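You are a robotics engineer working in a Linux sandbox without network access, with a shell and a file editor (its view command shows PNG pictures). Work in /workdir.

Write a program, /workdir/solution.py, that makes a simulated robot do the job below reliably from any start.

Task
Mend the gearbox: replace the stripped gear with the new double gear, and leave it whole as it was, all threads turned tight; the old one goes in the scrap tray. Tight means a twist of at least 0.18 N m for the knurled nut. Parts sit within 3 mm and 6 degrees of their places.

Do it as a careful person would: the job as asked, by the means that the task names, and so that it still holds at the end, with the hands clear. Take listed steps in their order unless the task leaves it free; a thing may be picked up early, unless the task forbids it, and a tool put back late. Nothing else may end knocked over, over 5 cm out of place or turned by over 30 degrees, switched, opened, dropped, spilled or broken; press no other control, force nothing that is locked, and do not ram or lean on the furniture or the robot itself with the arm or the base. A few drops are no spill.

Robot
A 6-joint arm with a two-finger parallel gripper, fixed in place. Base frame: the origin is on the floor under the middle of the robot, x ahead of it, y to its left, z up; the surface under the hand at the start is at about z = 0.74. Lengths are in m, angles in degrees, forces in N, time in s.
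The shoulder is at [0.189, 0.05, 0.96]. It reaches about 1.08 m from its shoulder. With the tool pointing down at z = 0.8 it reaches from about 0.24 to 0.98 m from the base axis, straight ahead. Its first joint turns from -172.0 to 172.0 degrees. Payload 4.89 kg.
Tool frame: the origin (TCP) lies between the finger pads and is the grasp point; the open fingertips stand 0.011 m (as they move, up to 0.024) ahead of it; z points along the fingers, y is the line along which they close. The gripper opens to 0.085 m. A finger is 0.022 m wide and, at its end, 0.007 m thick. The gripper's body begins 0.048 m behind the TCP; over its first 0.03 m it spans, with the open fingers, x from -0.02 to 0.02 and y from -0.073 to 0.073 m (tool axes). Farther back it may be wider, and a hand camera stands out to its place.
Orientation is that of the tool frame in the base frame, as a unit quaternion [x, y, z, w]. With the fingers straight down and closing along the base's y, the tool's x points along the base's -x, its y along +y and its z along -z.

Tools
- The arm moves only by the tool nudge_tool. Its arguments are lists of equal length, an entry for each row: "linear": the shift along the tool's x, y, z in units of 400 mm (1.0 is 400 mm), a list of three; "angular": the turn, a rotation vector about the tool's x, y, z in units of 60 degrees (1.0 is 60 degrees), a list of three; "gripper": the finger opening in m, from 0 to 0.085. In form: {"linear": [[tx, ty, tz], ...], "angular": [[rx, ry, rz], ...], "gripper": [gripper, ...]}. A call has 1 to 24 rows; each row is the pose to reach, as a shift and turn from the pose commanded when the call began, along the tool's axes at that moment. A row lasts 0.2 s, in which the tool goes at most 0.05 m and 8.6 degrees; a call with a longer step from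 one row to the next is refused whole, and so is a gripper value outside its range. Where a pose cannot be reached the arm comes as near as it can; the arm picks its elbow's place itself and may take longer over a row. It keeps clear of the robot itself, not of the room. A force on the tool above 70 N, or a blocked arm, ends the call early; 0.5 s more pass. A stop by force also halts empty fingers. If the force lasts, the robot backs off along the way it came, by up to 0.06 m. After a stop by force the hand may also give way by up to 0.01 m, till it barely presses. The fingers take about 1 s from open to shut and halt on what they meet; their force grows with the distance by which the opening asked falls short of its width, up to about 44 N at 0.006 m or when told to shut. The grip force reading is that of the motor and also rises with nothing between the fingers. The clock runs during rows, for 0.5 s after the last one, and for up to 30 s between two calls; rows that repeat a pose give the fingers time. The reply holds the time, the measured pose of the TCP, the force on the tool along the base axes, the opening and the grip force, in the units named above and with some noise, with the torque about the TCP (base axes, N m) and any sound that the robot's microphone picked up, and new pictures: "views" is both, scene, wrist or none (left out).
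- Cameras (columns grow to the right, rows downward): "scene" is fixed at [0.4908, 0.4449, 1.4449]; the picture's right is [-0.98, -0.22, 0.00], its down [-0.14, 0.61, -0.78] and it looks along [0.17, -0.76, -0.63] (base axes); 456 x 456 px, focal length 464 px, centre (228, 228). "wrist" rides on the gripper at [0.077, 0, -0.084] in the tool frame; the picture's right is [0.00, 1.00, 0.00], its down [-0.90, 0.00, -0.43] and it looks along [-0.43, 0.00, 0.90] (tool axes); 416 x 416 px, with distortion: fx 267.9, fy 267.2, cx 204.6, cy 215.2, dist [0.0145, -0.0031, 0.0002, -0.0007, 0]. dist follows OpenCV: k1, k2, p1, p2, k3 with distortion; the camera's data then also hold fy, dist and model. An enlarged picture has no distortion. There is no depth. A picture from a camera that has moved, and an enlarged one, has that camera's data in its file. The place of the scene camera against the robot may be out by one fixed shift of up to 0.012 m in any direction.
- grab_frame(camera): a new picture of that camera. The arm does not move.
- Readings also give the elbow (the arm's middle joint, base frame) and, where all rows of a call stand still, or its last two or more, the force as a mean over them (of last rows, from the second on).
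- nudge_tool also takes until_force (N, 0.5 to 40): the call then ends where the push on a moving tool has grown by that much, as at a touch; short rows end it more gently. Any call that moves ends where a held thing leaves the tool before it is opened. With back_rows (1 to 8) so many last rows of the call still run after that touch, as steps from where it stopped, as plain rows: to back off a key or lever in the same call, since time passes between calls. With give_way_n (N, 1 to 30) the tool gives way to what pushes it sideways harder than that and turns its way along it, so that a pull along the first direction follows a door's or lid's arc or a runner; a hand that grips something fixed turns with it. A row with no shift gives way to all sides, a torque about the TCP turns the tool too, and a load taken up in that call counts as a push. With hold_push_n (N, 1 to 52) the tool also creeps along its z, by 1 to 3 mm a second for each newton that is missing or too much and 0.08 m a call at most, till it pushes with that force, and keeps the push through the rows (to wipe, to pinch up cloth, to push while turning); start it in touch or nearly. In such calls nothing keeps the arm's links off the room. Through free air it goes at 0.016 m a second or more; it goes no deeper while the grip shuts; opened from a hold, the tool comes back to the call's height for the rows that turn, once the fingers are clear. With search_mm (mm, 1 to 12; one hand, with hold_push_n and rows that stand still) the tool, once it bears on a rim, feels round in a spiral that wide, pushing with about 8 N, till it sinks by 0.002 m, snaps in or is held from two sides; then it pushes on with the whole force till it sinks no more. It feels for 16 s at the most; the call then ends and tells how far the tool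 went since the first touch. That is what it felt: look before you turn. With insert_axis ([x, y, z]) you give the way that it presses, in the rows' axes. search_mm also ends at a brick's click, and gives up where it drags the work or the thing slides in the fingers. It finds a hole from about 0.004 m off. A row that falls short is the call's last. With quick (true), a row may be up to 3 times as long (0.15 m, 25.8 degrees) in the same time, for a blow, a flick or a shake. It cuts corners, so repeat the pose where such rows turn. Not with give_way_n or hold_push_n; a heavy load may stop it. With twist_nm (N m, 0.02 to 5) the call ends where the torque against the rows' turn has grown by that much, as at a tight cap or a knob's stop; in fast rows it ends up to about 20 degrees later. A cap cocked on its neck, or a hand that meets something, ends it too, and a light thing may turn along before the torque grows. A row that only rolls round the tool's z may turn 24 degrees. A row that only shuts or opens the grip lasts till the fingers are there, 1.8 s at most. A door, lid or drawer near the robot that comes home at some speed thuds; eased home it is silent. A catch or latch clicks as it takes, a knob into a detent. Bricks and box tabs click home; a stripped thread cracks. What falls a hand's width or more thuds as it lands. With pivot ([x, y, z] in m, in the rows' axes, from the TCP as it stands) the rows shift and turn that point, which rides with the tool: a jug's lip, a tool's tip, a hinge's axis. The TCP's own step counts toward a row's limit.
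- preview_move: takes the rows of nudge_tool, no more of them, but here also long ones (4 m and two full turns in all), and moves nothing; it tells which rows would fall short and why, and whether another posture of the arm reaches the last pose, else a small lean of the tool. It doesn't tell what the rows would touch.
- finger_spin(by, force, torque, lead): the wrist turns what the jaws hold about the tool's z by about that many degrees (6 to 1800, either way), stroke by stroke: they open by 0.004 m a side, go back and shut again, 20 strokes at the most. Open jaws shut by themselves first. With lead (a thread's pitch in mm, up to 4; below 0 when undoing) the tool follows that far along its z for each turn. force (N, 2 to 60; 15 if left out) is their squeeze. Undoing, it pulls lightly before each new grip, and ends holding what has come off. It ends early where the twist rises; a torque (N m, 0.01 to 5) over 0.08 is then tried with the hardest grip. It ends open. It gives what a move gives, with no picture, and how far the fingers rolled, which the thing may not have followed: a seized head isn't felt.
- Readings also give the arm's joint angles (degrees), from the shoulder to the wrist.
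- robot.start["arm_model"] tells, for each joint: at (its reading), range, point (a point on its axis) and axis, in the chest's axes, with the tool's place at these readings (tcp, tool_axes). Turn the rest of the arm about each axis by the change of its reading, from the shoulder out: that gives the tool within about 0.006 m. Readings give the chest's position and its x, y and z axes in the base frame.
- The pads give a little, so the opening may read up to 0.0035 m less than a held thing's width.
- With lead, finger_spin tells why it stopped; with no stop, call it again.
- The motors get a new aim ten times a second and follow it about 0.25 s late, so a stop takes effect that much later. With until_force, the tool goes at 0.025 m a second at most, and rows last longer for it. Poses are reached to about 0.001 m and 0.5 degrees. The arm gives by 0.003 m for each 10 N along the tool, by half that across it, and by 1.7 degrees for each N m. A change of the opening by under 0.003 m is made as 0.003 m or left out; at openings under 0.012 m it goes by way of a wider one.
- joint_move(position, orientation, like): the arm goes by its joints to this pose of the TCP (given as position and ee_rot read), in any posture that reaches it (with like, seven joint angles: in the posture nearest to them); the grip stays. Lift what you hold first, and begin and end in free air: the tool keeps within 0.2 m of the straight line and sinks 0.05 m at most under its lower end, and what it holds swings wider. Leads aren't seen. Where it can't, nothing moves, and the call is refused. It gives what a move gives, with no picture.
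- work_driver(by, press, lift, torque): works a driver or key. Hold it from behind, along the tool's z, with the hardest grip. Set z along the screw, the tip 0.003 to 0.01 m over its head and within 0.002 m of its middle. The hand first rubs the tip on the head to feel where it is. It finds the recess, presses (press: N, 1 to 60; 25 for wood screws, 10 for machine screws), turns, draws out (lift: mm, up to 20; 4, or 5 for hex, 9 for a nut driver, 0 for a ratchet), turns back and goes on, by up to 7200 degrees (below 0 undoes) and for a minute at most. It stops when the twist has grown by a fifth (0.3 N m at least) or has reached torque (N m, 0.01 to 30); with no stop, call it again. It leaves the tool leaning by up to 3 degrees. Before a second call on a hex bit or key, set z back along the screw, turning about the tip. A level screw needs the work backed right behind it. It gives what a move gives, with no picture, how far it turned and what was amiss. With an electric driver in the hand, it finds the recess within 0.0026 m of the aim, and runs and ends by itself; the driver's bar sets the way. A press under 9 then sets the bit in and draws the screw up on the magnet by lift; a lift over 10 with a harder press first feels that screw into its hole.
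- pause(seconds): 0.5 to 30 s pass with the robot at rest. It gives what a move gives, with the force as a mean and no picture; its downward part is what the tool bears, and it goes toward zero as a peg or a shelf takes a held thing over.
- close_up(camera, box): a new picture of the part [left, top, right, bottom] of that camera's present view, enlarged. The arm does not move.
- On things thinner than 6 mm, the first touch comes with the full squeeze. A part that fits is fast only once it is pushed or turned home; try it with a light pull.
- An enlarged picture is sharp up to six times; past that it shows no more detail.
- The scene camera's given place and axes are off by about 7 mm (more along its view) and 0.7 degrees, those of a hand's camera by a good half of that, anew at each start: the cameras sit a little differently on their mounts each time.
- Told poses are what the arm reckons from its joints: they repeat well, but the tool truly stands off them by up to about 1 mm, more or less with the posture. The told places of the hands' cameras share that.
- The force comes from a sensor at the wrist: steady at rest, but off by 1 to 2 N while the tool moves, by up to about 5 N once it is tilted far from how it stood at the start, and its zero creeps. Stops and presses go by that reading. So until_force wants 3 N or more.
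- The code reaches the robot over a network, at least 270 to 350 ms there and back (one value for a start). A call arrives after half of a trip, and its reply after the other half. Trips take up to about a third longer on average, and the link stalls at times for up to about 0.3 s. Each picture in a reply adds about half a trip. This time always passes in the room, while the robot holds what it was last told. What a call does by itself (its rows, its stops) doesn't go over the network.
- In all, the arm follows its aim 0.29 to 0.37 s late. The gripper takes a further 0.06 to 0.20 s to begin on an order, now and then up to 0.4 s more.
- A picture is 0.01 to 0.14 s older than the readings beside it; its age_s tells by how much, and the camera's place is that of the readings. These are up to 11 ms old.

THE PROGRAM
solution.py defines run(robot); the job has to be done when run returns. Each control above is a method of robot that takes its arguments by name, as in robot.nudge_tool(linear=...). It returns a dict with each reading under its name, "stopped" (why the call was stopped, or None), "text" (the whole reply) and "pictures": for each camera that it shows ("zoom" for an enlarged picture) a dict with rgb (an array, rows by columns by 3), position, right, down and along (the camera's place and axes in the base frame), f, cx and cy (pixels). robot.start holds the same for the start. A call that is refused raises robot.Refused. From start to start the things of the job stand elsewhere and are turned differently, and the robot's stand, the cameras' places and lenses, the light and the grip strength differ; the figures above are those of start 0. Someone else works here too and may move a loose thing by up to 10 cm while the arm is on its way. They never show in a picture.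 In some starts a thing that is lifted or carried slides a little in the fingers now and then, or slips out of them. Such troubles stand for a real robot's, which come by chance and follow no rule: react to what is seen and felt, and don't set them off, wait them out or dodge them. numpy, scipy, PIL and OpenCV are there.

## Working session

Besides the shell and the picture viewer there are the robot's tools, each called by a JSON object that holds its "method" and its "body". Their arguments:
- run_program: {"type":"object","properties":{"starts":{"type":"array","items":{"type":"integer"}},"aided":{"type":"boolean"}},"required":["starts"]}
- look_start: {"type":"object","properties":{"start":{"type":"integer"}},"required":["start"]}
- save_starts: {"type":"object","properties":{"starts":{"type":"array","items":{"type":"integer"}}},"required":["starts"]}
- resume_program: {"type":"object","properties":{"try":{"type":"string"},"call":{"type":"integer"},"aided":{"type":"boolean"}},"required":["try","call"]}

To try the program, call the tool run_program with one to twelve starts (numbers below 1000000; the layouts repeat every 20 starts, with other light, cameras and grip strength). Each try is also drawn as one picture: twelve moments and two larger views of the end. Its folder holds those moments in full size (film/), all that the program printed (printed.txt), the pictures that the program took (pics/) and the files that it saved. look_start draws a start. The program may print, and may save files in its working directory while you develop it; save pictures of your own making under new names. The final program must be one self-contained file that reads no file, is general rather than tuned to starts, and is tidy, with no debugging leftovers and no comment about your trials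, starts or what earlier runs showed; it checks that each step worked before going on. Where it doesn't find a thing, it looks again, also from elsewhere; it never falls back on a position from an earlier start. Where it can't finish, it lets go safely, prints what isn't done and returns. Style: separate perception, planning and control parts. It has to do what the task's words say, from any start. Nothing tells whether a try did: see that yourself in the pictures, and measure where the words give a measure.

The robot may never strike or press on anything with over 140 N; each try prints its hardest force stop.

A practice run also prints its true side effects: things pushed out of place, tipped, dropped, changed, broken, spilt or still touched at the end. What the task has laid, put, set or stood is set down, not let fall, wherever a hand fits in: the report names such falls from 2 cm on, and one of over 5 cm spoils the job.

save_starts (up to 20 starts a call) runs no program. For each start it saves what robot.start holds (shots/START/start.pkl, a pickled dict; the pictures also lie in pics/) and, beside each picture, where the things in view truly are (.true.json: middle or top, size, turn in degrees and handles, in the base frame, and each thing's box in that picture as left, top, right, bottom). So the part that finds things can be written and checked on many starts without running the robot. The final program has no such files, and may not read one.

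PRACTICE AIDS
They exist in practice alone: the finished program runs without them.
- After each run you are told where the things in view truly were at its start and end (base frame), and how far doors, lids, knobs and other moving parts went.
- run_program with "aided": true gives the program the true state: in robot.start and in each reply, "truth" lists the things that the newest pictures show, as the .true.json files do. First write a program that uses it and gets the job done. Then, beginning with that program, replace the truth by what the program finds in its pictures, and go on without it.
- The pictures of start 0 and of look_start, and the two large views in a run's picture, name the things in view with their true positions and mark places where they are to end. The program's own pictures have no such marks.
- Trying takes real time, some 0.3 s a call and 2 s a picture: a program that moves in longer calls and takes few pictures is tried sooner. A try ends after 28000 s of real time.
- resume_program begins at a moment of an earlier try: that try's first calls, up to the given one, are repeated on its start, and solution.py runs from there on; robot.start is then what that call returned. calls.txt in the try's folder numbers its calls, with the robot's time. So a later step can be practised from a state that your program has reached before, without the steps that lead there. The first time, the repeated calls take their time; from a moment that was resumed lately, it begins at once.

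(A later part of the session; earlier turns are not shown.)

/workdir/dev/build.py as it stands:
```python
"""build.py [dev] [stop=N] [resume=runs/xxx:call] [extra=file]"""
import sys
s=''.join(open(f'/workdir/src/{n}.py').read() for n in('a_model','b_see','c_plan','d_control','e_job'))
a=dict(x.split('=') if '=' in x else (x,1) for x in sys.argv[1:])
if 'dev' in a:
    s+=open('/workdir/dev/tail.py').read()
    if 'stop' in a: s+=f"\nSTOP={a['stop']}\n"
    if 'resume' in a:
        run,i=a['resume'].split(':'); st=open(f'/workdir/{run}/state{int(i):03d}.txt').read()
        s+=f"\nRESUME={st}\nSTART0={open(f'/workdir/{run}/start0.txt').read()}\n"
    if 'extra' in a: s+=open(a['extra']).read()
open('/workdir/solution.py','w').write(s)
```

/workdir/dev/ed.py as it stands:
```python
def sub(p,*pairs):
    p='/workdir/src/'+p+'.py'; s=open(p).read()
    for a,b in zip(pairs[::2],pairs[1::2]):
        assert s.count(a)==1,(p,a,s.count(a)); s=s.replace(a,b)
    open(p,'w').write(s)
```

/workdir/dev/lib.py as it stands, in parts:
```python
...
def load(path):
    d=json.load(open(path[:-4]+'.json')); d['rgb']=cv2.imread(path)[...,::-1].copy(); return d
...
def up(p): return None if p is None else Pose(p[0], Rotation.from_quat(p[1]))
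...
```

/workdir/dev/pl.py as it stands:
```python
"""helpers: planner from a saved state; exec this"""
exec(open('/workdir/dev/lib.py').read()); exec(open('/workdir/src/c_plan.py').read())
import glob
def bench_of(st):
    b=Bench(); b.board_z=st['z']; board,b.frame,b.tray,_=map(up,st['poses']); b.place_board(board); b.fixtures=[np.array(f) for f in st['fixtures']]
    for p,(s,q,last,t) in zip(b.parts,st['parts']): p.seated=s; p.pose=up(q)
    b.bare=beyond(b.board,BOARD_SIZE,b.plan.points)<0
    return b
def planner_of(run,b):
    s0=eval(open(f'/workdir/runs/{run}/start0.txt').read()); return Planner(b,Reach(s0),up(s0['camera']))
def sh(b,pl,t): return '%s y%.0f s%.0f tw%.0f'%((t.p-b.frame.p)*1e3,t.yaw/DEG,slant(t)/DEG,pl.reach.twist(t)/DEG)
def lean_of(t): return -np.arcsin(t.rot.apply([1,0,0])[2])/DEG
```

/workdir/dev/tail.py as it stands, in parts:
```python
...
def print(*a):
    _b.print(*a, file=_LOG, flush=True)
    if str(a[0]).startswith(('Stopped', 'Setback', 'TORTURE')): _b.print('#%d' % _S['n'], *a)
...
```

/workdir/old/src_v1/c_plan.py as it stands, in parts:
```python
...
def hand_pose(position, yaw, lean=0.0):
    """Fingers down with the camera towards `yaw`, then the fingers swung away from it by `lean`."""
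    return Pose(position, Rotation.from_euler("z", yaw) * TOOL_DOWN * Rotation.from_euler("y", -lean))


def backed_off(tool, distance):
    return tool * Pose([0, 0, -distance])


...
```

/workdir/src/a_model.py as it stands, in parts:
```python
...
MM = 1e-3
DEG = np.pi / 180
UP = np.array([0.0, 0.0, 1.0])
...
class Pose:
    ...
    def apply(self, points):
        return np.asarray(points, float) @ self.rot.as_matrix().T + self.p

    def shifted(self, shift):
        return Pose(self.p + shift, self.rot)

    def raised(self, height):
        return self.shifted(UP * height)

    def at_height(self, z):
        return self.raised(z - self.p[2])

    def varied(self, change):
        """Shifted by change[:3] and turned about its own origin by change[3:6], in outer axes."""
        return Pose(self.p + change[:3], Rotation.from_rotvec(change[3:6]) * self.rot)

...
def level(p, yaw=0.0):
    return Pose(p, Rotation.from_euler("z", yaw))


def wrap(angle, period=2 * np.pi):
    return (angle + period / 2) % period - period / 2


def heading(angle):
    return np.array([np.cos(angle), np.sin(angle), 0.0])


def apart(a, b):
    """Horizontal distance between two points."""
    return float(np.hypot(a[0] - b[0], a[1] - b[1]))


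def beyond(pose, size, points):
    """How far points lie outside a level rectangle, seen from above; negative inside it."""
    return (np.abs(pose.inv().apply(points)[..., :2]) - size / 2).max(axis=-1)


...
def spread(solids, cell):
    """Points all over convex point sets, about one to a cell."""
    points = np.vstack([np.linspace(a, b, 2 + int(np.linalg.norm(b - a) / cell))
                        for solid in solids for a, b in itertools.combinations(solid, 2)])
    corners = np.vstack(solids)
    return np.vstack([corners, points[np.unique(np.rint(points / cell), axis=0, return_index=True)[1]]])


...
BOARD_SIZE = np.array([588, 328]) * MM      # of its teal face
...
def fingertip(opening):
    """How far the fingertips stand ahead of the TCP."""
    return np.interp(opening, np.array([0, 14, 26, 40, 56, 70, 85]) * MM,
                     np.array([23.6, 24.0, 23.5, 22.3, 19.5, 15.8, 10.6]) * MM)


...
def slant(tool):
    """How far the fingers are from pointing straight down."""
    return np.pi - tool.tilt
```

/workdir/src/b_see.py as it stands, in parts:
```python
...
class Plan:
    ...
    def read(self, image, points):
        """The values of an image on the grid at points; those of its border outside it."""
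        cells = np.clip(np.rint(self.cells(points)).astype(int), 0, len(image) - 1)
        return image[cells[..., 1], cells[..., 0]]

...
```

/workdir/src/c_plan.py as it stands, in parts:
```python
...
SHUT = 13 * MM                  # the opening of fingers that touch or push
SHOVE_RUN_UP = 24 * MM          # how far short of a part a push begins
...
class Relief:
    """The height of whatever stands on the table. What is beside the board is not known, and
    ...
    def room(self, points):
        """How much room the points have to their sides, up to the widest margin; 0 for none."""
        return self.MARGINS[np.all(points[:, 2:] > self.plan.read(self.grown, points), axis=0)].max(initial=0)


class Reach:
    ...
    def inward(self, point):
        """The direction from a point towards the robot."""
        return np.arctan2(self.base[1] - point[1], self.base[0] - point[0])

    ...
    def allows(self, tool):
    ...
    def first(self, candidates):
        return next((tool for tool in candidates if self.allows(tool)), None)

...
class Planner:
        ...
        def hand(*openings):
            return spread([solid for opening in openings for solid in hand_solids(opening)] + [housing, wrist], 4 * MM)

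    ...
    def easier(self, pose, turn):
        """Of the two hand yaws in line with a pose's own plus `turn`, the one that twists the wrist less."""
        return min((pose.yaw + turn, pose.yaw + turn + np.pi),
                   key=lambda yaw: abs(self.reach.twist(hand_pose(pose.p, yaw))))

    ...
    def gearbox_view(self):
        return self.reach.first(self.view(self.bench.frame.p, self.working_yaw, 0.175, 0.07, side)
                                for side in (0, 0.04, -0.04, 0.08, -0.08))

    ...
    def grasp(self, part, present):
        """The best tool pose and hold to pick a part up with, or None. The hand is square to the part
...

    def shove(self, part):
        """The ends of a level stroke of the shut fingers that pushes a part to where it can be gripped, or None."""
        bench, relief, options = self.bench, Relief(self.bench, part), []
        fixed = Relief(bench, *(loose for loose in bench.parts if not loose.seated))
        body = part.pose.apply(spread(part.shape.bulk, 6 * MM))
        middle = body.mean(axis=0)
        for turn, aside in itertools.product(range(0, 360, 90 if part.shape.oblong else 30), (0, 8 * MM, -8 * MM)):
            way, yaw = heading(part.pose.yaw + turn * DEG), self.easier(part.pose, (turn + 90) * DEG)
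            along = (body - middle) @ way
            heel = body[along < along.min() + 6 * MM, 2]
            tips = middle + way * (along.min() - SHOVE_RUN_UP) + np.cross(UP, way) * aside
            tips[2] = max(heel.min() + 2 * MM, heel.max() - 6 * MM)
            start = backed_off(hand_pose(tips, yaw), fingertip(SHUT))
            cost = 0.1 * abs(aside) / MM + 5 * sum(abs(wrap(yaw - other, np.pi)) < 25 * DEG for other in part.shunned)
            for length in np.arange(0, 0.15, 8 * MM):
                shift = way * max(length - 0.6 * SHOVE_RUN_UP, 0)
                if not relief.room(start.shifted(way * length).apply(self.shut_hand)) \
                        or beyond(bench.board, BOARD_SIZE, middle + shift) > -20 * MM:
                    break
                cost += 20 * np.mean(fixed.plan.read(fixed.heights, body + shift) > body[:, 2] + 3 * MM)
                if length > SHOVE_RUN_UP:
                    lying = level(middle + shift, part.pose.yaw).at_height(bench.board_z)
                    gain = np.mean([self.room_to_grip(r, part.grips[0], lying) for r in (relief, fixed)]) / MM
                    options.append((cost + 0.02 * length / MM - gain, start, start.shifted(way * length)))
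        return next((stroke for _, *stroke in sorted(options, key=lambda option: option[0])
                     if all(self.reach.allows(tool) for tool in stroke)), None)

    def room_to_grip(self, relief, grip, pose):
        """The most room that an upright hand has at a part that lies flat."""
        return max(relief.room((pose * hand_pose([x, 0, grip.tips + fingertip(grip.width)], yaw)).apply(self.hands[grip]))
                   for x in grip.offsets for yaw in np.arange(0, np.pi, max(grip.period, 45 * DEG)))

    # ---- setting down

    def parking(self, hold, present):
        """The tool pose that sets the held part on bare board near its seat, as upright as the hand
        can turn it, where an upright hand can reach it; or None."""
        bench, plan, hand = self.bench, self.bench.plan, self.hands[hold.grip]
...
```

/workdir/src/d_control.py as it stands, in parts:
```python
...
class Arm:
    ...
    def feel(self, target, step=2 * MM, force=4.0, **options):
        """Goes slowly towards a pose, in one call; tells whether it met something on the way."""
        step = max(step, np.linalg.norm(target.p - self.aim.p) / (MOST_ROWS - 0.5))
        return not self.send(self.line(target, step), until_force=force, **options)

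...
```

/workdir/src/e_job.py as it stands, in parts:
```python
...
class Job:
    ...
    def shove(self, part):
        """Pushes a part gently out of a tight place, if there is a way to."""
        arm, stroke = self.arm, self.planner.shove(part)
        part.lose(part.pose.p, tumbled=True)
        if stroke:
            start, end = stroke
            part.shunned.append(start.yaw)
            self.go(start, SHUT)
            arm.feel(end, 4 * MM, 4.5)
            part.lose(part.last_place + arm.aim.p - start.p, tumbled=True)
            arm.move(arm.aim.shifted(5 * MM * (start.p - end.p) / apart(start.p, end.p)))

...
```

```bash
cd /workdir; cat > /tmp/e1.py <<'EOF'
exec(open('/workdir/dev/ed.py').read())
s=open('/workdir/src/c_plan.py').read()
a=s.index('    def shove(self, part):'); b=s.index('    def room_to_grip(')
new='''    def shove(self, part):
        """The ends of a level stroke of the shut fingers that pushes a part to where it can be gripped, or None."""
        bench, relief, options = self.bench, Relief(self.bench, part), []
        fixed = Relief(bench, *(loose for loose in bench.parts if not loose.seated))
        body = part.pose.apply(spread(part.shape.bulk, 6 * MM))
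        middle = body.mean(axis=0)
        for cost, start, way in self.shove_starts(part, body):
            for length in np.arange(0, 0.15, 8 * MM):
                end, shift = start.shifted(way * length), way * max(length - 0.6 * SHOVE_RUN_UP, 0)
                if not relief.room(end.apply(self.shut_hand)) or beyond(bench.board, BOARD_SIZE, middle + shift) > -20 * MM:
                    break
                cost += 20 * np.mean(fixed.plan.read(fixed.heights, body + shift) > body[:, 2] + 3 * MM)
                if length > SHOVE_RUN_UP:
                    lying = level(middle + shift, part.pose.yaw).at_height(bench.board_z)
                    gain = np.mean([self.room_to_grip(r, part.grips[0], lying) for r in (relief, fixed)]) / MM
                    too_far = max(apart(lying.p, self.reach.base) - self.span, 0) / MM
                    options.append((cost + 0.02 * length / MM + 0.2 * too_far - gain, start, end))
        return next((stroke for _, *stroke in sorted(options, key=lambda option: option[0])
                     if self.reach.allows(stroke[1])), None)

    def shove_starts(self, part, body):
        """The reachable ways to begin a push, as (cost, tool pose, direction). The fingers may point outwards."""
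        middle = body.mean(axis=0)
        outwards = heading(self.reach.inward(middle) + np.pi / 2)
        for turn, aside in itertools.product(range(0, 360, 90 if part.shape.oblong else 30), (0, 8 * MM, -8 * MM)):
            way, yaw = heading(part.pose.yaw + turn * DEG), self.easier(part.pose, (turn + 90) * DEG)
            along = (body - middle) @ way
            tips = middle + way * (along.min() - SHOVE_RUN_UP) + np.cross(UP, way) * aside
            heel = body[along < along.min() + 6 * MM, 2].min()
            hands = (backed_off(hand_pose(tips, yaw).varied([0, 0, 0, *outwards * lean]), fingertip(SHUT))
                     for lean in np.array([0, 15, 30]) * DEG)
            start = self.reach.first(hand.raised(heel + 2 * MM - hand.apply(self.shut_hand)[:, 2].min()) for hand in hands)
            if start:
                shunned = sum(abs(wrap(start.yaw - other, np.pi)) < 25 * DEG for other in part.shunned)
                yield 0.1 * abs(aside) / MM + 2 * slant(start) + 5 * shunned, start, way

'''
open('/workdir/src/c_plan.py','w').write(s[:a]+new+s[b:])
sub('e_job','arm.feel(end, 4 * MM, 4.5)','arm.feel(end, 4 * MM, 10.0)')
EOF
python3 /tmp/e1.py
cat > dev/t9.py <<'EOF'
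exec(open('/workdir/dev/pl.py').read())
for run,loc in (('017_start2',2),('017_start13',3),('017_start12',2)):
    d=pickle.load(open(f'/workdir/runs/{run}/loc{loc:03d}.pkl','rb')); b=bench_of(d['state']); pl=planner_of(run,b)
    p=b.bridge; p.pose=up(d['pose']); p.pose=level([*p.pose.apply(UP*4*MM)[:2],b.board_z],p.pose.yaw); print(run,d['shape'],(p.pose.p-b.frame.p)*1e3,p.pose.yaw/DEG,'r',apart(p.pose.p,pl.reach.base),pl.span)
    now=pl.gearbox_view(); t0=time.time()
    g=pl.grasp(p,now); print(' grasp',g and (sh(b,pl,g[0]),lean_of(g[0]),g[1].pose.p),time.time()-t0)
    for k in range(3):
        t0=time.time(); s=pl.shove(p); print(' shove',s and [sh(b,pl,t) for t in s],time.time()-t0)
        if s: p.shunned.append(s[0].yaw)
EOF
python3 dev/t9.py; python3 dev/t8.py
```

```text
017_start2 BRIDGE_SHAPE [  73.06 -167.68  -35.  ] 42.0 r 0.9285587648233281 0.8899999999999997
 grasp None 0.5872061252593994
 shove ['[  94.23 -191.41   -5.37] y-138 s15 tw88', '[  56.76 -149.79   -5.37] y-138 s15 tw88'] 0.9794249534606934
 shove ['[  94.23 -191.41   -5.37] y-138 s15 tw88', '[  56.76 -149.79   -5.37] y-138 s15 tw88'] 0.9573974609375
 shove ['[148.94 -90.89  -6.25] y132 s15 tw-9', '[ 125.16 -112.31   -6.25] y132 s15 tw-7'] 0.9695782661437988
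017_start13 BRIDGE_SHAPE [ 57.14   4.62 -35.  ] 82.5 r 0.7738159921508695 0.8899999999999997
 grasp None 5.156481742858887
 shove ['[  50.89 -103.49   -8.53] y172 s0 tw34', '[ 59.24 -40.04  -8.53] y172 s0 tw30'] 0.36696481704711914
 shove ['[  50.89 -103.49   -8.53] y172 s0 tw34', '[ 59.24 -40.04  -8.53] y172 s0 tw30'] 0.3332710266113281
 shove ['[  50.89 -103.49   -8.53] y172 s0 tw34', '[ 59.24 -40.04  -8.53] y172 s0 tw30'] 0.3638923168182373
017_start12 BRIDGE_SHAPE [ 75.99 -20.88 -35.  ] 90.75 r 0.7758432793638061 0.8899999999999997
 grasp None 4.4091150760650635
 shove ['[66.49 87.   -8.53] y-179 s0 tw27', '[67.65 -0.99 -8.53] y-179 s0 tw33'] 0.2562577724456787
 shove ['[66.49 87.   -8.53] y-179 s0 tw27', '[67.65 -0.99 -8.53] y-179 s0 tw33'] 0.2569446563720703
 shove ['[113.99 -20.3   -8.53] y91 s0 tw-58', '[ 81.99 -20.72  -8.53] y91 s0 tw-57'] 0.28329896926879883
[ 68.55  11.33 -35.  ] 92.99999999999999
None 3.6339659690856934
['[ 66.13 -96.94  -8.53] y-177 s0 tw48', '[ 62.78 -33.03  -8.53] y-177 s0 tw45'] 0.307126522064209
['[106.5   13.41  -8.53] y93 s0 tw-49', '[74.54 11.73 -8.53] y93 s0 tw-47'] 0.2900097370147705
['[ 66.13 -96.94  -8.53] y-177 s0 tw48', '[ 62.78 -33.03  -8.53] y-177 s0 tw45'] 0.28514814376831055
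-52 0 None ['[ -52.09 -108.     -8.53] y180 s0 tw52', '[-52.09 -36.    -8.53] y180 s0 tw48'] 5.094379901885986
-52 30 ('[-52.   100.52  -9.55] y90 s4 tw-49', np.float64(4.000000000000001), array([-68.57,  -0.  ,  30.3 ])) ['[-52.09 -78.    -8.53] y180 s0 tw50', '[-52.09 -38.    -8.53] y180 s0 tw48'] 5.274590253829956
-60 0 None ['[ -60.09 -108.     -8.53] y180 s0 tw52', '[-60.09 -36.    -8.53] y180 s0 tw49'] 4.894845724105835
-60 30 ('[-60.   100.52  -9.55] y90 s4 tw-49', np.float64(4.000000000000001), array([-68.57,  -0.  ,  30.3 ])) ['[-60.09 -78.    -8.53] y180 s0 tw51', '[-60.09 -38.    -8.53] y180 s0 tw49'] 4.993251800537109
-70 0 None ['[-62.09 108.    -8.53] y180 s0 tw41', '[-62.09  36.    -8.53] y180 s0 tw45'] 4.648072242736816
-70 30 ('[-70.   100.52  -9.55] y90 s4 tw-48', np.float64(4.000000000000001), array([-68.57,  -0.  ,  30.3 ])) ['[-62.09 -78.    -8.53] y180 s0 tw51', '[-62.09 -38.    -8.53] y180 s0 tw49'] 4.858867883682251
52 0 None ['[ 51.91 108.    -8.53] y180 s0 tw35', '[51.91 36.   -8.53] y180 s0 tw39'] 3.829970598220825
52 30 None ['[ 59.91 -78.    -8.53] y180 s0 tw45', '[ 59.91 -38.    -8.53] y180 s0 tw43'] 3.825315475463867
60 0 None ['[ 51.91 108.    -8.53] y180 s0 tw35', '[51.91 36.   -8.53] y180 s0 tw39'] 3.777765989303589
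60 30 None ['[ 59.91 -78.    -8.53] y180 s0 tw45', '[ 59.91 -38.    -8.53] y180 s0 tw43'] 4.024696588516235
70 0 None ['[  61.91 -108.     -8.53] y180 s0 tw46', '[ 61.91 -36.    -8.53] y180 s0 tw43'] 3.889266014099121
70 30 None ['[ 61.91 -78.    -8.53] y180 s0 tw45', '[ 61.91 -38.    -8.53] y180 s0 tw43'] 4.017027139663696
[  23.3  -110.12   -8.3 ] y103 s1 tw-18 0.7499999999999787 -> [  85.41 -160.72  -12.94] y30 s60 tw-93 -60.00000000000001 tilt 120.00000000000001 low 2.5837168574084357 9.04615831375122
[ 101.65 -146.88   -9.  ] y60 s44 tw-64 43.99999999999999 -> [  85.41 -160.72  -12.94] y30 s60 tw-93 -60.00000000000001 tilt 76.00000000000003 low 5.945664852130439 2.720184803009033
[ 108.   -147.71   -4.02] y30 s30 tw-95 30.00000000000001 -> [ -31.59 -151.72  -12.94] y30 s60 tw-86 -60.00000000000001 tilt 0.0 low 9.505444566227705 2.0202693939208984
```

```bash
cd /workdir; python3 dev/build.py dev; python3 -c "import ast;ast.parse(open('solution.py').read())"
```

```text
(no output)
```

{"method": "run_program", "body": {"starts": [20,21,22,23,24,25,26,27,28,29,30,31]}}

```text
start 20: the program ran to its end; ended at 1250 s after 239 calls; force stops 0; side effects: none; picture: runs/018_start20/film.png
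truly, at the start (base frame, m): double gear middle [0.574, -0.567, 0.76], turned 171.0 degrees; output gear middle [0.585, -0.383, 0.811], turned -90.0 degrees; bearing bridge middle [0.585, -0.35, 0.814], turned -90.0 degrees; knurled nut middle [0.585, -0.277, 0.825], turned -90.0 degrees; knurled nut middle [0.585, -0.423, 0.825], turned -90.0 degrees; stripped gear middle [0.585, -0.346, 0.798], turned -90.0 degrees; scrap tray top [0.61, -0.145, 0.754], turned -90.0 degrees
truly, at the end (base frame, m): double gear middle [0.585, -0.346, 0.798], turned 90.0 degrees; output gear middle [0.585, -0.382, 0.811], turned 145.0 degrees; bearing bridge middle [0.585, -0.35, 0.814], turned -91.0 degrees; knurled nut middle [0.585, -0.277, 0.825], turned 157.0 degrees; knurled nut middle [0.585, -0.423, 0.825], turned 178.0 degrees; stripped gear middle [0.611, -0.142, 0.764], turned -127.0 degrees; scrap tray top [0.61, -0.145, 0.754], turned -90.0 degrees; motor pinion middle [0.585, -0.31, 0.791], turned to -0.2 degrees (shut 0.0, open 360.0); gearbox frame middle [0.585, -0.35, 0.788], turned -90.0 degrees; gearbox project board middle [0.595, -0.35, 0.749], turned -90.0 degrees; scrap tray middle [0.61, -0.145, 0.763], turned -90.0 degrees
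truly, parts that move: motor pinion turns from 0 (shut) to 360 (open) degrees: 0 at the start, -0.2 to 0 on the way, -0.2 at the end
real 1135 calls 239 t 1249.4

start 21: the program ran to its end; ended at 1349 s after 269 calls; force stops 0; side effects: none; picture: runs/018_start21/film.png
truly, at the start (base frame, m): double gear middle [0.458, -0.804, 0.76], turned -54.0 degrees; output gear middle [0.435, -0.583, 0.811], turned -90.0 degrees; bearing bridge middle [0.435, -0.55, 0.814], turned -90.0 degrees; knurled nut middle [0.435, -0.477, 0.825], turned -90.0 degrees; knurled nut middle [0.435, -0.623, 0.825], turned -90.0 degrees; stripped gear middle [0.435, -0.546, 0.798], turned -90.0 degrees; scrap tray top [0.46, -0.345, 0.754], turned -90.0 degrees; motor pinion middle [0.435, -0.51, 0.791], turned to 0.0 degrees (shut 0.0, open 360.0); gearbox frame middle [0.435, -0.55, 0.788], turned -90.0 degrees; gearbox project board middle [0.445, -0.55, 0.749], turned -90.0 degrees; scrap tray middle [0.46, -0.345, 0.763], turned -90.0 degrees
truly, at the end (base frame, m): double gear middle [0.435, -0.546, 0.798], turned -131.0 degrees; output gear middle [0.435, -0.583, 0.811], turned 175.0 degrees; bearing bridge middle [0.435, -0.55, 0.814], turned -90.0 degrees; knurled nut middle [0.435, -0.477, 0.825], turned -25.0 degrees; knurled nut middle [0.435, -0.623, 0.825], turned 153.0 degrees; stripped gear middle [0.461, -0.343, 0.764], turned -126.0 degrees; scrap tray top [0.46, -0.345, 0.754], turned -90.0 degrees; gearbox frame middle [0.435, -0.55, 0.788], turned -90.0 degrees; gearbox project board middle [0.445, -0.55, 0.749], turned -90.0 degrees; scrap tray middle [0.46, -0.345, 0.763], turned -90.0 degrees
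truly, parts that move: motor pinion turns from 0 (shut) to 360 (open) degrees: 0 at the start, 0 to 0 on the way, 0 at the end
real 1156 calls 269 t 1349.1

start 22: the program ran to its end; ended at 1269 s after 258 calls; force stops 0; side effects: none; picture: runs/018_start22/film.png
truly, at the start (base frame, m): double gear middle [0.683, -0.711, 0.76], turned -56.0 degrees; output gear middle [0.635, -0.533, 0.811], turned -90.0 degrees; bearing bridge middle [0.635, -0.5, 0.814], turned -90.0 degrees; knurled nut middle [0.635, -0.427, 0.825], turned -90.0 degrees; knurled nut middle [0.635, -0.573, 0.825], turned -90.0 degrees; stripped gear middle [0.635, -0.496, 0.798], turned -90.0 degrees; scrap tray top [0.66, -0.295, 0.754], turned -90.0 degrees; scrap tray middle [0.66, -0.295, 0.763], turned -90.0 degrees; control knob middle [0.741, 0.037, 0.752], turned -90.0 degrees; fuse middle [0.795, 0.028, 0.753], turned -90.0 degrees; control knob middle [0.741, 0.093, 0.752], turned -90.0 degrees; relay middle [0.807, 0.093, 0.761], turned -75.0 degrees; fuse middle [0.837, 0.028, 0.753], turned -90.0 degrees
truly, at the end (base frame, m): double gear middle [0.634, -0.496, 0.798], turned -131.0 degrees; output gear middle [0.635, -0.533, 0.811], turned 175.0 degrees; bearing bridge middle [0.635, -0.5, 0.814], turned -90.0 degrees; knurled nut middle [0.634, -0.427, 0.825], turned -29.0 degrees; knurled nut middle [0.635, -0.573, 0.825], turned -151.0 degrees; stripped gear middle [0.66, -0.296, 0.764], turned -126.0 degrees; scrap tray top [0.66, -0.295, 0.754], turned -90.0 degrees; gearbox frame middle [0.635, -0.5, 0.788], turned -90.0 degrees; gearbox project board middle [0.645, -0.5, 0.749], turned -90.0 degrees; scrap tray middle [0.66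, -0.295, 0.763], turned -90.0 degrees
truly, parts that move: motor pinion turns from 0 (shut) to 360 (open) degrees: 0 at the start, 0 to 0 on the way, 0 at the end
real 1100 calls 258 t 1268.6

start 23: the program ran to its end; ended at 1241 s after 238 calls; force stops 0; side effects: none; picture: runs/018_start23/film.png
truly, at the start (base frame, m): double gear middle [0.724, -0.556, 0.76], turned -151.0 degrees; output gear middle [0.635, -0.433, 0.811], turned -90.0 degrees; bearing bridge middle [0.635, -0.4, 0.814], turned -90.0 degrees; knurled nut middle [0.635, -0.327, 0.825], turned -90.0 degrees; knurled nut middle [0.635, -0.473, 0.825], turned -90.0 degrees; stripped gear middle [0.635, -0.396, 0.798], turned -90.0 degrees; scrap tray top [0.66, -0.195, 0.754], turned -90.0 degrees; motor pinion middle [0.635, -0.36, 0.791], turned to 0.0 degrees (shut 0.0, open 360.0); gearbox frame middle [0.635, -0.4, 0.788], turned -90.0 degrees
truly, at the end (base frame, m): double gear middle [0.635, -0.396, 0.798], turned 132.0 degrees; output gear middle [0.634, -0.433, 0.811], turned -175.0 degrees; bearing bridge middle [0.635, -0.4, 0.814], turned -90.0 degrees; knurled nut middle [0.635, -0.327, 0.825], turned 156.0 degrees; knurled nut middle [0.634, -0.473, 0.825], turned 178.0 degrees; stripped gear middle [0.662, -0.194, 0.764], turned -126.0 degrees; scrap tray top [0.66, -0.195, 0.754], turned -90.0 degrees; motor pinion middle [0.635, -0.36, 0.791], turned to 0.0 degrees (shut 0.0, open 360.0); gearbox frame middle [0.635, -0.4, 0.788], turned -90.0 degrees; gearbox project board middle [0.645, -0.4, 0.749], turned -90.0 degrees; scrap tray middle [0.66, -0.195, 0.763], turned -90.0 degrees
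truly, parts that move: motor pinion turns from 0 (shut) to 360 (open) degrees: 0 at the start, 0 to 0 on the way, 0 at the end
real 1053 calls 238 t 1240.4

start 24: the program ran to its end; ended at 1326 s after 266 calls; force stops 0; side effects: none; picture: runs/018_start24/film.png
truly, at the start (base frame, m): double gear middle [0.63, -0.648, 0.76], turned 14.0 degrees; output gear middle [0.635, -0.433, 0.811], turned -90.0 degrees; bearing bridge middle [0.635, -0.4, 0.814], turned -90.0 degrees; knurled nut middle [0.635, -0.327, 0.825], turned -90.0 degrees; knurled nut middle [0.635, -0.473, 0.825], turned -90.0 degrees; stripped gear middle [0.635, -0.396, 0.798], turned -90.0 degrees; scrap tray top [0.66, -0.195, 0.754], turned -90.0 degrees; motor pinion middle [0.635, -0.36, 0.791], turned to 0.0 degrees (shut 0.0, open 360.0); gearbox frame middle [0.635, -0.4, 0.788], turned -90.0 degrees; gearbox project board middle [0.645, -0.4, 0.749], turned -90.0 degrees
truly, at the end (base frame, m): double gear middle [0.635, -0.396, 0.798], turned -48.0 degrees; output gear middle [0.635, -0.433, 0.811], turned 116.0 degrees; bearing bridge middle [0.635, -0.4, 0.814], turned -90.0 degrees; knurled nut middle [0.635, -0.327, 0.825], turned 156.0 degrees; knurled nut middle [0.635, -0.473, 0.825], turned -180.0 degrees; stripped gear middle [0.662, -0.194, 0.764], turned -126.0 degrees; scrap tray top [0.66, -0.195, 0.754], turned -90.0 degrees; gearbox frame middle [0.635, -0.4, 0.788], turned -90.0 degrees; gearbox project board middle [0.645, -0.4, 0.749], turned -90.0 degrees; scrap tray middle [0.66, -0.195, 0.763], turned -90.0 degrees
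truly, parts that move: motor pinion turns from 0 (shut) to 360 (open) degrees: 0 at the start, 0 to 0 on the way, -0 at the end
#144 Setback: the part has left the fingers.
real 1144 calls 266 t 1325.9

start 25: the program ran to its end; ended at 1298 s after 260 calls; force stops 0; side effects: none; picture: runs/018_start25/film.png
truly, at the start (base frame, m): double gear middle [0.55, -0.819, 0.76], turned -90.0 degrees; output gear middle [0.535, -0.583, 0.811], turned -90.0 degrees; bearing bridge middle [0.535, -0.55, 0.814], turned -90.0 degrees; knurled nut middle [0.535, -0.477, 0.825], turned -90.0 degrees; knurled nut middle [0.535, -0.623, 0.825], turned -90.0 degrees; stripped gear middle [0.535, -0.546, 0.798], turned -90.0 degrees; scrap tray top [0.49, -0.388, 0.754], turned 95.0 degrees
truly, at the end (base frame, m): double gear middle [0.535, -0.546, 0.798], turned -160.0 degrees; output gear middle [0.535, -0.582, 0.811], turned 130.0 degrees; bearing bridge middle [0.535, -0.55, 0.814], turned -90.0 degrees; knurled nut middle [0.535, -0.477, 0.825], turned -42.0 degrees; knurled nut middle [0.535, -0.623, 0.825], turned 179.0 degrees; stripped gear middle [0.489, -0.389, 0.764], turned -126.0 degrees; scrap tray top [0.49, -0.388, 0.754], turned 95.0 degrees; gearbox frame middle [0.535, -0.55, 0.788], turned -90.0 degrees; gearbox project board middle [0.545, -0.55, 0.749], turned -90.0 degrees; scrap tray middle [0.49, -0.388, 0.763], turned 95.0 degrees
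truly, parts that move: motor pinion turns from 0 (shut) to 360 (open) degrees: 0 at the start, 0 to 0 on the way, 0 at the end
real 1133 calls 260 t 1298.1

start 26: the program ran to its end; ended at 1319 s after 258 calls; force stops 0; side effects: none; picture: runs/018_start26/film.png
truly, at the start (base frame, m): double gear middle [0.622, -0.724, 0.76], turned -80.0 degrees; output gear middle [0.635, -0.583, 0.811], turned -90.0 degrees; bearing bridge middle [0.635, -0.55, 0.814], turned -90.0 degrees; knurled nut middle [0.635, -0.477, 0.825], turned -90.0 degrees; knurled nut middle [0.635, -0.623, 0.825], turned -90.0 degrees; stripped gear middle [0.635, -0.546, 0.798], turned -90.0 degrees; scrap tray top [0.66, -0.345, 0.754], turned -90.0 degrees; control knob middle [0.741, -0.013, 0.752], turned -90.0 degrees; control knob middle [0.741, 0.043, 0.752], turned -90.0 degrees; fuse middle [0.795, -0.022, 0.753], turned -90.0 degrees; relay middle [0.807, 0.043, 0.761], turned -75.0 degrees; fuse middle [0.837, -0.022, 0.753], turned -90.0 degrees; relay middle [0.869, 0.043, 0.761], turned -165.0 degrees; fuse middle [0.879, -0.022, 0.753], turned -90.0 degrees; scrap tray middle [0.66, -0.345, 0.763], turned -90.0 degrees
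truly, at the end (base frame, m): double gear middle [0.635, -0.546, 0.798], turned 159.0 degrees; output gear middle [0.634, -0.583, 0.811], turned 174.0 degrees; bearing bridge middle [0.635, -0.55, 0.814], turned -90.0 degrees; knurled nut middle [0.635, -0.477, 0.825], turned -29.0 degrees; knurled nut middle [0.634, -0.623, 0.825], turned -149.0 degrees; stripped gear middle [0.663, -0.344, 0.764], turned -126.0 degrees; scrap tray top [0.66, -0.345, 0.754], turned -90.0 degrees; gearbox frame middle [0.635, -0.55, 0.788], turned -90.0 degrees; gearbox project board middle [0.645, -0.55, 0.749], turned -90.0 degrees; scrap tray middle [0.66, -0.345, 0.763], turned -90.0 degrees
truly, parts that move: motor pinion turns from 0 (shut) to 360 (open) degrees: 0 at the start, 0 to 0 on the way, 0 at the end
real 1127 calls 258 t 1318.7

start 27: the program ran to its end; ended at 1278 s after 266 calls; force stops 0; side effects: none; picture: runs/018_start27/film.png
truly, at the start (base frame, m): double gear middle [0.451, -0.777, 0.76], turned 12.0 degrees; output gear middle [0.435, -0.533, 0.811], turned -90.0 degrees; bearing bridge middle [0.435, -0.5, 0.814], turned -90.0 degrees; knurled nut middle [0.435, -0.427, 0.825], turned -90.0 degrees; knurled nut middle [0.435, -0.573, 0.825], turned -90.0 degrees; stripped gear middle [0.435, -0.496, 0.798], turned -90.0 degrees; scrap tray top [0.46, -0.295, 0.754], turned -90.0 degrees; motor pinion middle [0.435, -0.46, 0.791], turned to 0.0 degrees (shut 0.0, open 360.0); gearbox frame middle [0.435, -0.5, 0.788], turned -90.0 degrees; gearbox project board middle [0.445, -0.5, 0.749], turned -90.0 degrees; scrap tray middle [0.46, -0.295, 0.763], turned -90.0 degrees
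truly, at the end (base frame, m): double gear middle [0.436, -0.496, 0.798], turned -48.0 degrees; output gear middle [0.436, -0.532, 0.811], turned -175.0 degrees; bearing bridge middle [0.436, -0.499, 0.814], turned -90.0 degrees; knurled nut middle [0.435, -0.427, 0.825], turned 156.0 degrees; knurled nut middle [0.436, -0.573, 0.825], turned 96.0 degrees; stripped gear middle [0.462, -0.293, 0.764], turned -126.0 degrees; scrap tray top [0.46, -0.295, 0.754], turned -90.0 degrees; gearbox frame middle [0.435, -0.5, 0.788], turned -90.0 degrees; gearbox project board middle [0.445, -0.5, 0.749], turned -90.0 degrees; scrap tray middle [0.46, -0.295, 0.763], turned -90.0 degrees
truly, parts that move: motor pinion turns from 0 (shut) to 360 (open) degrees: 0 at the start, 0 to 0 on the way, 0 at the end
#216 Setback: the knurled nut did not come into the grip.
real 1112 calls 266 t 1277.4

start 28: the program ran to its end; ended at 1355 s after 260 calls; force stops 0; side effects: none; picture: runs/018_start28/film.png
truly, at the start (base frame, m): double gear middle [0.715, -0.778, 0.76], turned -22.0 degrees; output gear middle [0.635, -0.583, 0.811], turned -90.0 degrees; bearing bridge middle [0.635, -0.55, 0.814], turned -90.0 degrees; knurled nut middle [0.635, -0.477, 0.825], turned -90.0 degrees; knurled nut middle [0.635, -0.623, 0.825], turned -90.0 degrees; stripped gear middle [0.635, -0.546, 0.798], turned -90.0 degrees; scrap tray top [0.614, -0.385, 0.754], turned 84.0 degrees
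truly, at the end (base frame, m): double gear middle [0.635, -0.546, 0.798], turned -90.0 degrees; output gear middle [0.635, -0.582, 0.811], turned 173.0 degrees; bearing bridge middle [0.635, -0.55, 0.814], turned -90.0 degrees; knurled nut middle [0.635, -0.477, 0.825], turned -26.0 degrees; knurled nut middle [0.635, -0.623, 0.825], turned -28.0 degrees; stripped gear middle [0.615, -0.385, 0.764], turned -126.0 degrees; scrap tray top [0.614, -0.385, 0.754], turned 84.0 degrees; motor pinion middle [0.635, -0.51, 0.791], turned to 0.0 degrees (shut 0.0, open 360.0); gearbox frame middle [0.635, -0.55, 0.788], turned -90.0 degrees; gearbox project board middle [0.645, -0.55, 0.749], turned -90.0 degrees; scrap tray middle [0.614, -0.385, 0.763], turned 84.0 degrees
truly, parts that move: motor pinion turns from 0 (shut) to 360 (open) degrees: 0 at the start, 0 to 0 on the way, 0 at the end
real 1181 calls 260 t 1355.2

start 29: the program ran to its end; ended at 1277 s after 238 calls; force stops 0; side effects: none; picture: runs/018_start29/film.png
truly, at the start (base frame, m): double gear middle [0.387, -0.708, 0.76], turned -33.0 degrees; output gear middle [0.435, -0.533, 0.811], turned -90.0 degrees; bearing bridge middle [0.435, -0.5, 0.814], turned -90.0 degrees; knurled nut middle [0.435, -0.427, 0.825], turned -90.0 degrees; knurled nut middle [0.435, -0.573, 0.825], turned -90.0 degrees; stripped gear middle [0.435, -0.496, 0.798], turned -90.0 degrees; scrap tray top [0.46, -0.295, 0.754], turned -90.0 degrees; motor pinion middle [0.435, -0.46, 0.791], turned to 0.0 degrees (shut 0.0, open 360.0); gearbox frame middle [0.435, -0.5, 0.788], turned -90.0 degrees; gearbox project board middle [0.445, -0.5, 0.749], turned -90.0 degrees; scrap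 tray middle [0.46, -0.295, 0.763], turned -90.0 degrees
truly, at the end (base frame, m): double gear middle [0.436, -0.496, 0.798], turned -132.0 degrees; output gear middle [0.436, -0.532, 0.811], turned 175.0 degrees; bearing bridge middle [0.436, -0.5, 0.814], turned -90.0 degrees; knurled nut middle [0.436, -0.427, 0.825], turned -19.0 degrees; knurled nut middle [0.436, -0.573, 0.825], turned 152.0 degrees; stripped gear middle [0.462, -0.294, 0.764], turned -126.0 degrees; scrap tray top [0.46, -0.295, 0.754], turned -90.0 degrees; motor pinion middle [0.436, -0.46, 0.791], turned to 0.0 degrees (shut 0.0, open 360.0); gearbox frame middle [0.436, -0.5, 0.788], turned -90.0 degrees; gearbox project board middle [0.445, -0.5, 0.749], turned -90.0 degrees; scrap tray middle [0.46, -0.295, 0.763], turned -90.0 degrees
truly, parts that move: motor pinion turns from 0 (shut) to 360 (open) degrees: 0 at the start, 0 to 0 on the way, 0 at the end
real 1107 calls 238 t 1276.5

start 30: the program ran to its end; ended at 1234 s after 237 calls; force stops 0; side effects: none; picture: runs/018_start30/film.png
truly, at the start (base frame, m): double gear middle [0.6, -0.542, 0.76], turned 99.0 degrees; output gear middle [0.535, -0.383, 0.811], turned -90.0 degrees; bearing bridge middle [0.535, -0.35, 0.814], turned -90.0 degrees; knurled nut middle [0.535, -0.277, 0.825], turned -90.0 degrees; knurled nut middle [0.535, -0.423, 0.825], turned -90.0 degrees; stripped gear middle [0.535, -0.346, 0.798], turned -90.0 degrees; scrap tray top [0.56, -0.145, 0.754], turned -90.0 degrees; motor pinion middle [0.535, -0.31, 0.791], turned to 0.0 degrees (shut 0.0, open 360.0); gearbox frame middle [0.535, -0.35, 0.788], turned -90.0 degrees; gearbox project board middle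 [0.545, -0.35, 0.749], turned -90.0 degrees; scrap tray middle [0.56, -0.145, 0.763], turned -90.0 degrees
truly, at the end (base frame, m): double gear middle [0.536, -0.346, 0.798], turned 21.0 degrees; output gear middle [0.536, -0.382, 0.811], turned -174.0 degrees; bearing bridge middle [0.535, -0.349, 0.814], turned -90.0 degrees; knurled nut middle [0.535, -0.277, 0.825], turned 137.0 degrees; knurled nut middle [0.536, -0.423, 0.825], turned -179.0 degrees; stripped gear middle [0.562, -0.144, 0.764], turned -125.0 degrees; scrap tray top [0.56, -0.145, 0.754], turned -90.0 degrees; gearbox frame middle [0.535, -0.35, 0.788], turned -90.0 degrees; gearbox project board middle [0.545, -0.35, 0.749], turned -90.0 degrees; scrap tray middle [0.56, -0.145, 0.763], turned -90.0 degrees
truly, parts that move: motor pinion turns from 0 (shut) to 360 (open) degrees: 0 at the start, 0 to 0 on the way, 0 at the end
real 1087 calls 237 t 1234.2

start 31: the program ran to its end; ended at 1338 s after 259 calls; force stops 0; side effects: none; picture: runs/018_start31/film.png
truly, at the start (base frame, m): double gear middle [0.692, -0.683, 0.76], turned 82.0 degrees; output gear middle [0.585, -0.533, 0.811], turned -90.0 degrees; bearing bridge middle [0.585, -0.5, 0.814], turned -90.0 degrees; knurled nut middle [0.585, -0.427, 0.825], turned -90.0 degrees; knurled nut middle [0.585, -0.573, 0.825], turned -90.0 degrees; stripped gear middle [0.585, -0.496, 0.798], turned -90.0 degrees; scrap tray top [0.61, -0.295, 0.754], turned -90.0 degrees; control knob middle [0.691, 0.037, 0.752], turned -90.0 degrees; control knob middle [0.691, 0.093, 0.752], turned -90.0 degrees; fuse middle [0.745, 0.028, 0.753], turned -90.0 degrees; relay middle [0.757, 0.093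, 0.761], turned -75.0 degrees; fuse middle [0.787, 0.028, 0.753], turned -90.0 degrees; relay middle [0.819, 0.093, 0.761], turned -165.0 degrees; fuse middle [0.829, 0.028, 0.753], turned -90.0 degrees; gearbox leaflet middle [0.891, -0.213, 0.873], turned -92.0 degrees; scrap tray middle [0.61, -0.295, 0.763], turned -90.0 degrees
truly, at the end (base frame, m): double gear middle [0.586, -0.496, 0.798], turned -20.0 degrees; output gear middle [0.586, -0.532, 0.811], turned 174.0 degrees; bearing bridge middle [0.586, -0.499, 0.814], turned -90.0 degrees; knurled nut middle [0.585, -0.427, 0.825], turned -21.0 degrees; knurled nut middle [0.586, -0.573, 0.825], turned 155.0 degrees; stripped gear middle [0.61, -0.294, 0.764], turned -126.0 degrees; scrap tray top [0.61, -0.295, 0.754], turned -90.0 degrees; gearbox frame middle [0.586, -0.5, 0.788], turned -90.0 degrees; gearbox project board middle [0.595, -0.5, 0.749], turned -90.0 degrees; scrap tray middle [0.61, -0.295, 0.763], turned -90.0 degrees
truly, parts that move: motor pinion turns from 0 (shut) to 360 (open) degrees: 0 at the start, 0 to 0 on the way, 0 at the end
real 1140 calls 259 t 1337.9
```

```bash
cd /workdir; cat dev/ev.py | head -30; python3 dev/ev.py 018 | cut -c1-220 | head -60; grep -h "torque asked" runs/018_start*/log.txt | cut -c1-260 | head -30
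```

```text
"""slides in the hand in aided logs"""
import sys,re,glob,numpy as np
for d in sorted(sum((glob.glob(f'/workdir/runs/{b}_start*') for b in sys.argv[1:]),[])):
    last={}; call=''; fn=''
    for l in open(d+'/log.txt'):
        if l.startswith('   #'): call=l.split()[0]+' '+l.split()[1]+' '+l.split()[2]; o=float(re.search(r' o([0-9.]+)',l).group(1)); free='stopped' not in l and 'push' not in l
        if l.startswith('  >'): fn=l[4:].strip()
        if l.startswith(('TORT','Setback','Done')): last={}
        m=re.match(r'\s+TRUE (.*?) \((.*?)\) (\S+) (\S+) (?:rel \[(.*)\])?',l)
        if m:
            n=m.group(1); rel=np.array(m.group(5).split(),float) if m.group(5) else None; tilt=float(m.group(4))
            if rel is not None and np.abs(rel[:2]).max()<22 and rel[2]<45 and 5<o<29 and free:
                if n in last and 'finge' not in call and (np.abs(rel-last[n][0]).max()>1.5 or abs(tilt-last[n][1])>2) and int(call.split()[0][1:])-last[n][2]<4: print(d.split('/')[-1],n,call,fn,last[n][:2],'->',rel,tilt)
                last[n]=(rel,tilt,int(call.split()[0][1:]))
   #202 t1016 finge {'by': 720, 'force': 30, 'torque': 0.3, 'lead': 1.0} -> [ 585.4 -276.7  845.1] yaw98.0 s0 F[ 0.61  0.14 -0.34] Tz-0.02 o39.6 fingers rolled: 653.0 | strokes: 6 | stopped: the twist at the wrist rose to the torque asked for
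   #232 t1236 finge {'by': 720, 'force': 30, 'torque': 0.3, 'lead': 1.0} -> [ 585.4 -423.   845.7] yaw119.5 s1 F[ 0.72 -0.05 -0.32] Tz-0.02 o38.4 fingers rolled: 644.0 | strokes: 6 | stopped: the twist at the wrist rose to the torque asked for
   #224 t1093 finge {'by': 720, 'force': 30, 'torque': 0.3, 'lead': 1.0} -> [ 435.1 -477.3  845.9] yaw107.7 s0 F[ 0.31 -0.89 -0.58] Tz0.02 o38.9 fingers rolled: 638.0 | strokes: 6 | stopped: the twist at the wrist rose to the torque asked for
   #258 t1327 finge {'by': 720, 'force': 30, 'torque': 0.3, 'lead': 1.0} -> [ 435.3 -622.6  845.3] yaw94.9 s1 F[ 0.28 -0.84 -0.14] Tz0.01 o39.7 fingers rolled: 659.0 | strokes: 6 | stopped: the twist at the wrist rose to the torque asked for
   #221 t1040 finge {'by': 720, 'force': 30, 'torque': 0.3, 'lead': 1.0} -> [ 634.6 -426.9  846.3] yaw91.6 s0 F[ 0.67  0.67 -0.89] Tz0.02 o39.7 fingers rolled: 656.0 | strokes: 6 | stopped: the twist at the wrist rose to the torque asked for
   #251 t1258 finge {'by': 720, 'force': 30, 'torque': 0.3, 'lead': 1.0} -> [ 635.6 -573.   846. ] yaw105.8 s1 F[-0.4   0.93 -1.09] Tz0.03 o38.4 fingers rolled: 641.0 | strokes: 6 | stopped: the twist at the wrist rose to the torque asked for
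   #201 t1009 finge {'by': 720, 'force': 30, 'torque': 0.3, 'lead': 1.0} -> [ 634.9 -327.4  846.2] yaw97.9 s0 F[1.41 0.   0.43] Tz0.03 o39.6 fingers rolled: 651.0 | strokes: 6 | stopped: the twist at the wrist rose to the torque asked for
   #231 t1229 finge {'by': 720, 'force': 30, 'torque': 0.3, 'lead': 1.0} -> [ 634.5 -472.7  846.6] yaw119.6 s0 F[ 1.54 -0.29 -0.01] Tz0.02 o38.5 fingers rolled: 644.0 | strokes: 6 | stopped: the twist at the wrist rose to the torque asked for
   #229 t1091 finge {'by': 720, 'force': 30, 'torque': 0.3, 'lead': 1.0} -> [ 634.8 -326.7  845.3] yaw113.3 s1 F[-0.06  0.01  0.79] Tz0.00 o38.8 fingers rolled: 637.0 | strokes: 6 | stopped: the twist at the wrist rose to the torque asked for
   #259 t1314 finge {'by': 720, 'force': 30, 'torque': 0.3, 'lead': 1.0} -> [ 635.2 -473.2  846.5] yaw121.7 s0 F[ 0.31 -0.09  0.68] Tz-0.01 o38.4 fingers rolled: 641.0 | strokes: 6 | stopped: the twist at the wrist rose to the torque asked for
   #223 t1068 finge {'by': 720, 'force': 30, 'torque': 0.3, 'lead': 1.0} -> [ 535.4 -476.9  844. ] yaw122.8 s1 F[-0.37  0.49  0.32] Tz-0.01 o38.5 fingers rolled: 627.0 | strokes: 6 | stopped: the twist at the wrist rose to the torque asked for
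   #253 t1287 finge {'by': 720, 'force': 30, 'torque': 0.3, 'lead': 1.0} -> [ 534.8 -622.9  846.3] yaw120.0 s0 F[-0.13  0.5   0.76] Tz0.01 o38.5 fingers rolled: 627.0 | strokes: 6 | stopped: the twist at the wrist rose to the torque asked for
   #221 t1082 finge {'by': 720, 'force': 30, 'torque': 0.3, 'lead': 1.0} -> [ 634.5 -477.4  844.2] yaw118.5 s1 F[ 0.22 -0.57 -0.01] Tz0.00 o38.5 fingers rolled: 642.0 | strokes: 6 | stopped: the twist at the wrist rose to the torque asked for
   #251 t1307 finge {'by': 720, 'force': 30, 'torque': 0.3, 'lead': 1.0} -> [ 633.9 -622.9  845.2] yaw122.3 s0 F[ 0.72 -1.03  0.02] Tz0.00 o38.7 fingers rolled: 646.0 | strokes: 6 | stopped: the twist at the wrist rose to the torque asked for
   #202 t992 finge {'by': 720, 'force': 30, 'torque': 0.3, 'lead': 1.0} -> [ 435.  -426.8  847.1] yaw97.4 s0 F[ 0.03 -0.06  0.65] Tz-0.03 o38.5 fingers rolled: 631.0 | strokes: 6 | stopped: the twist at the wrist rose to the torque asked for
   #259 t1266 finge {'by': 720, 'force': 30, 'torque': 0.3, 'lead': 1.0} -> [ 435.7 -572.5  846.6] yaw126.0 s0 F[-0.14 -0.18  0.2 ] Tz-0.03 o38.5 fingers rolled: 642.0 | strokes: 6 | stopped: the twist at the wrist rose to the torque asked for
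   #223 t1114 finge {'by': 720, 'force': 30, 'torque': 0.3, 'lead': 1.0} -> [ 635.3 -476.6  845.2] yaw116.9 s0 F[ 0.81 -0.14 -0.6 ] Tz-0.01 o38.9 fingers rolled: 643.0 | strokes: 6 | stopped: the twist at the wrist rose to the torque asked for
   #253 t1341 finge {'by': 720, 'force': 30, 'torque': 0.3, 'lead': 1.0} -> [ 635.1 -622.7  846.2] yaw116.2 s1 F[ 0.78  0.05 -0.63] Tz-0.03 o38.3 fingers rolled: 625.0 | strokes: 6 | stopped: the twist at the wrist rose to the torque asked for
   #201 t1034 finge {'by': 720, 'force': 30, 'torque': 0.3, 'lead': 1.0} -> [ 435.6 -426.8  846.4] yaw111.8 s0 F[-0.19 -0.05 -0.53] Tz-0.02 o38.7 fingers rolled: 625.0 | strokes: 6 | stopped: the twist at the wrist rose to the torque asked for
   #231 t1263 finge {'by': 720, 'force': 30, 'torque': 0.3, 'lead': 1.0} -> [ 435.8 -572.6  846.3] yaw-178.6 s1 F[ 0.47 -0.29 -0.63] Tz-0.02 o38.4 fingers rolled: 641.0 | strokes: 7 | stopped: the twist at the wrist rose to the torque asked for
   #200 t1002 finge {'by': 720, 'force': 30, 'torque': 0.3, 'lead': 1.0} -> [ 534.8 -276.3  845.8] yaw123.4 s1 F[0.06 0.15 1.  ] Tz0.00 o38.5 fingers rolled: 645.0 | strokes: 6 | stopped: the twist at the wrist rose to the torque asked for
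   #230 t1220 finge {'by': 720, 'force': 30, 'torque': 0.3, 'lead': 1.0} -> [ 535.6 -422.2  845.5] yaw121.1 s0 F[0.02 0.1  1.34] Tz0.00 o38.5 fingers rolled: 627.0 | strokes: 6 | stopped: the twist at the wrist rose to the torque asked for
   #222 t1100 finge {'by': 720, 'force': 30, 'torque': 0.3, 'lead': 1.0} -> [ 585.4 -426.6  845.3] yaw107.2 s1 F[ 0.59  0.67 -0.19] Tz-0.02 o38.9 fingers rolled: 642.0 | strokes: 6 | stopped: the twist at the wrist rose to the torque asked for
   #252 t1326 finge {'by': 720, 'force': 30, 'torque': 0.3, 'lead': 1.0} -> [ 585.6 -571.8  844.4] yaw96.2 s1 F[-0.11  0.66 -0.04] Tz-0.03 o39.2 fingers rolled: 629.0 | strokes: 6 | stopped: the twist at the wrist rose to the torque asked for
```

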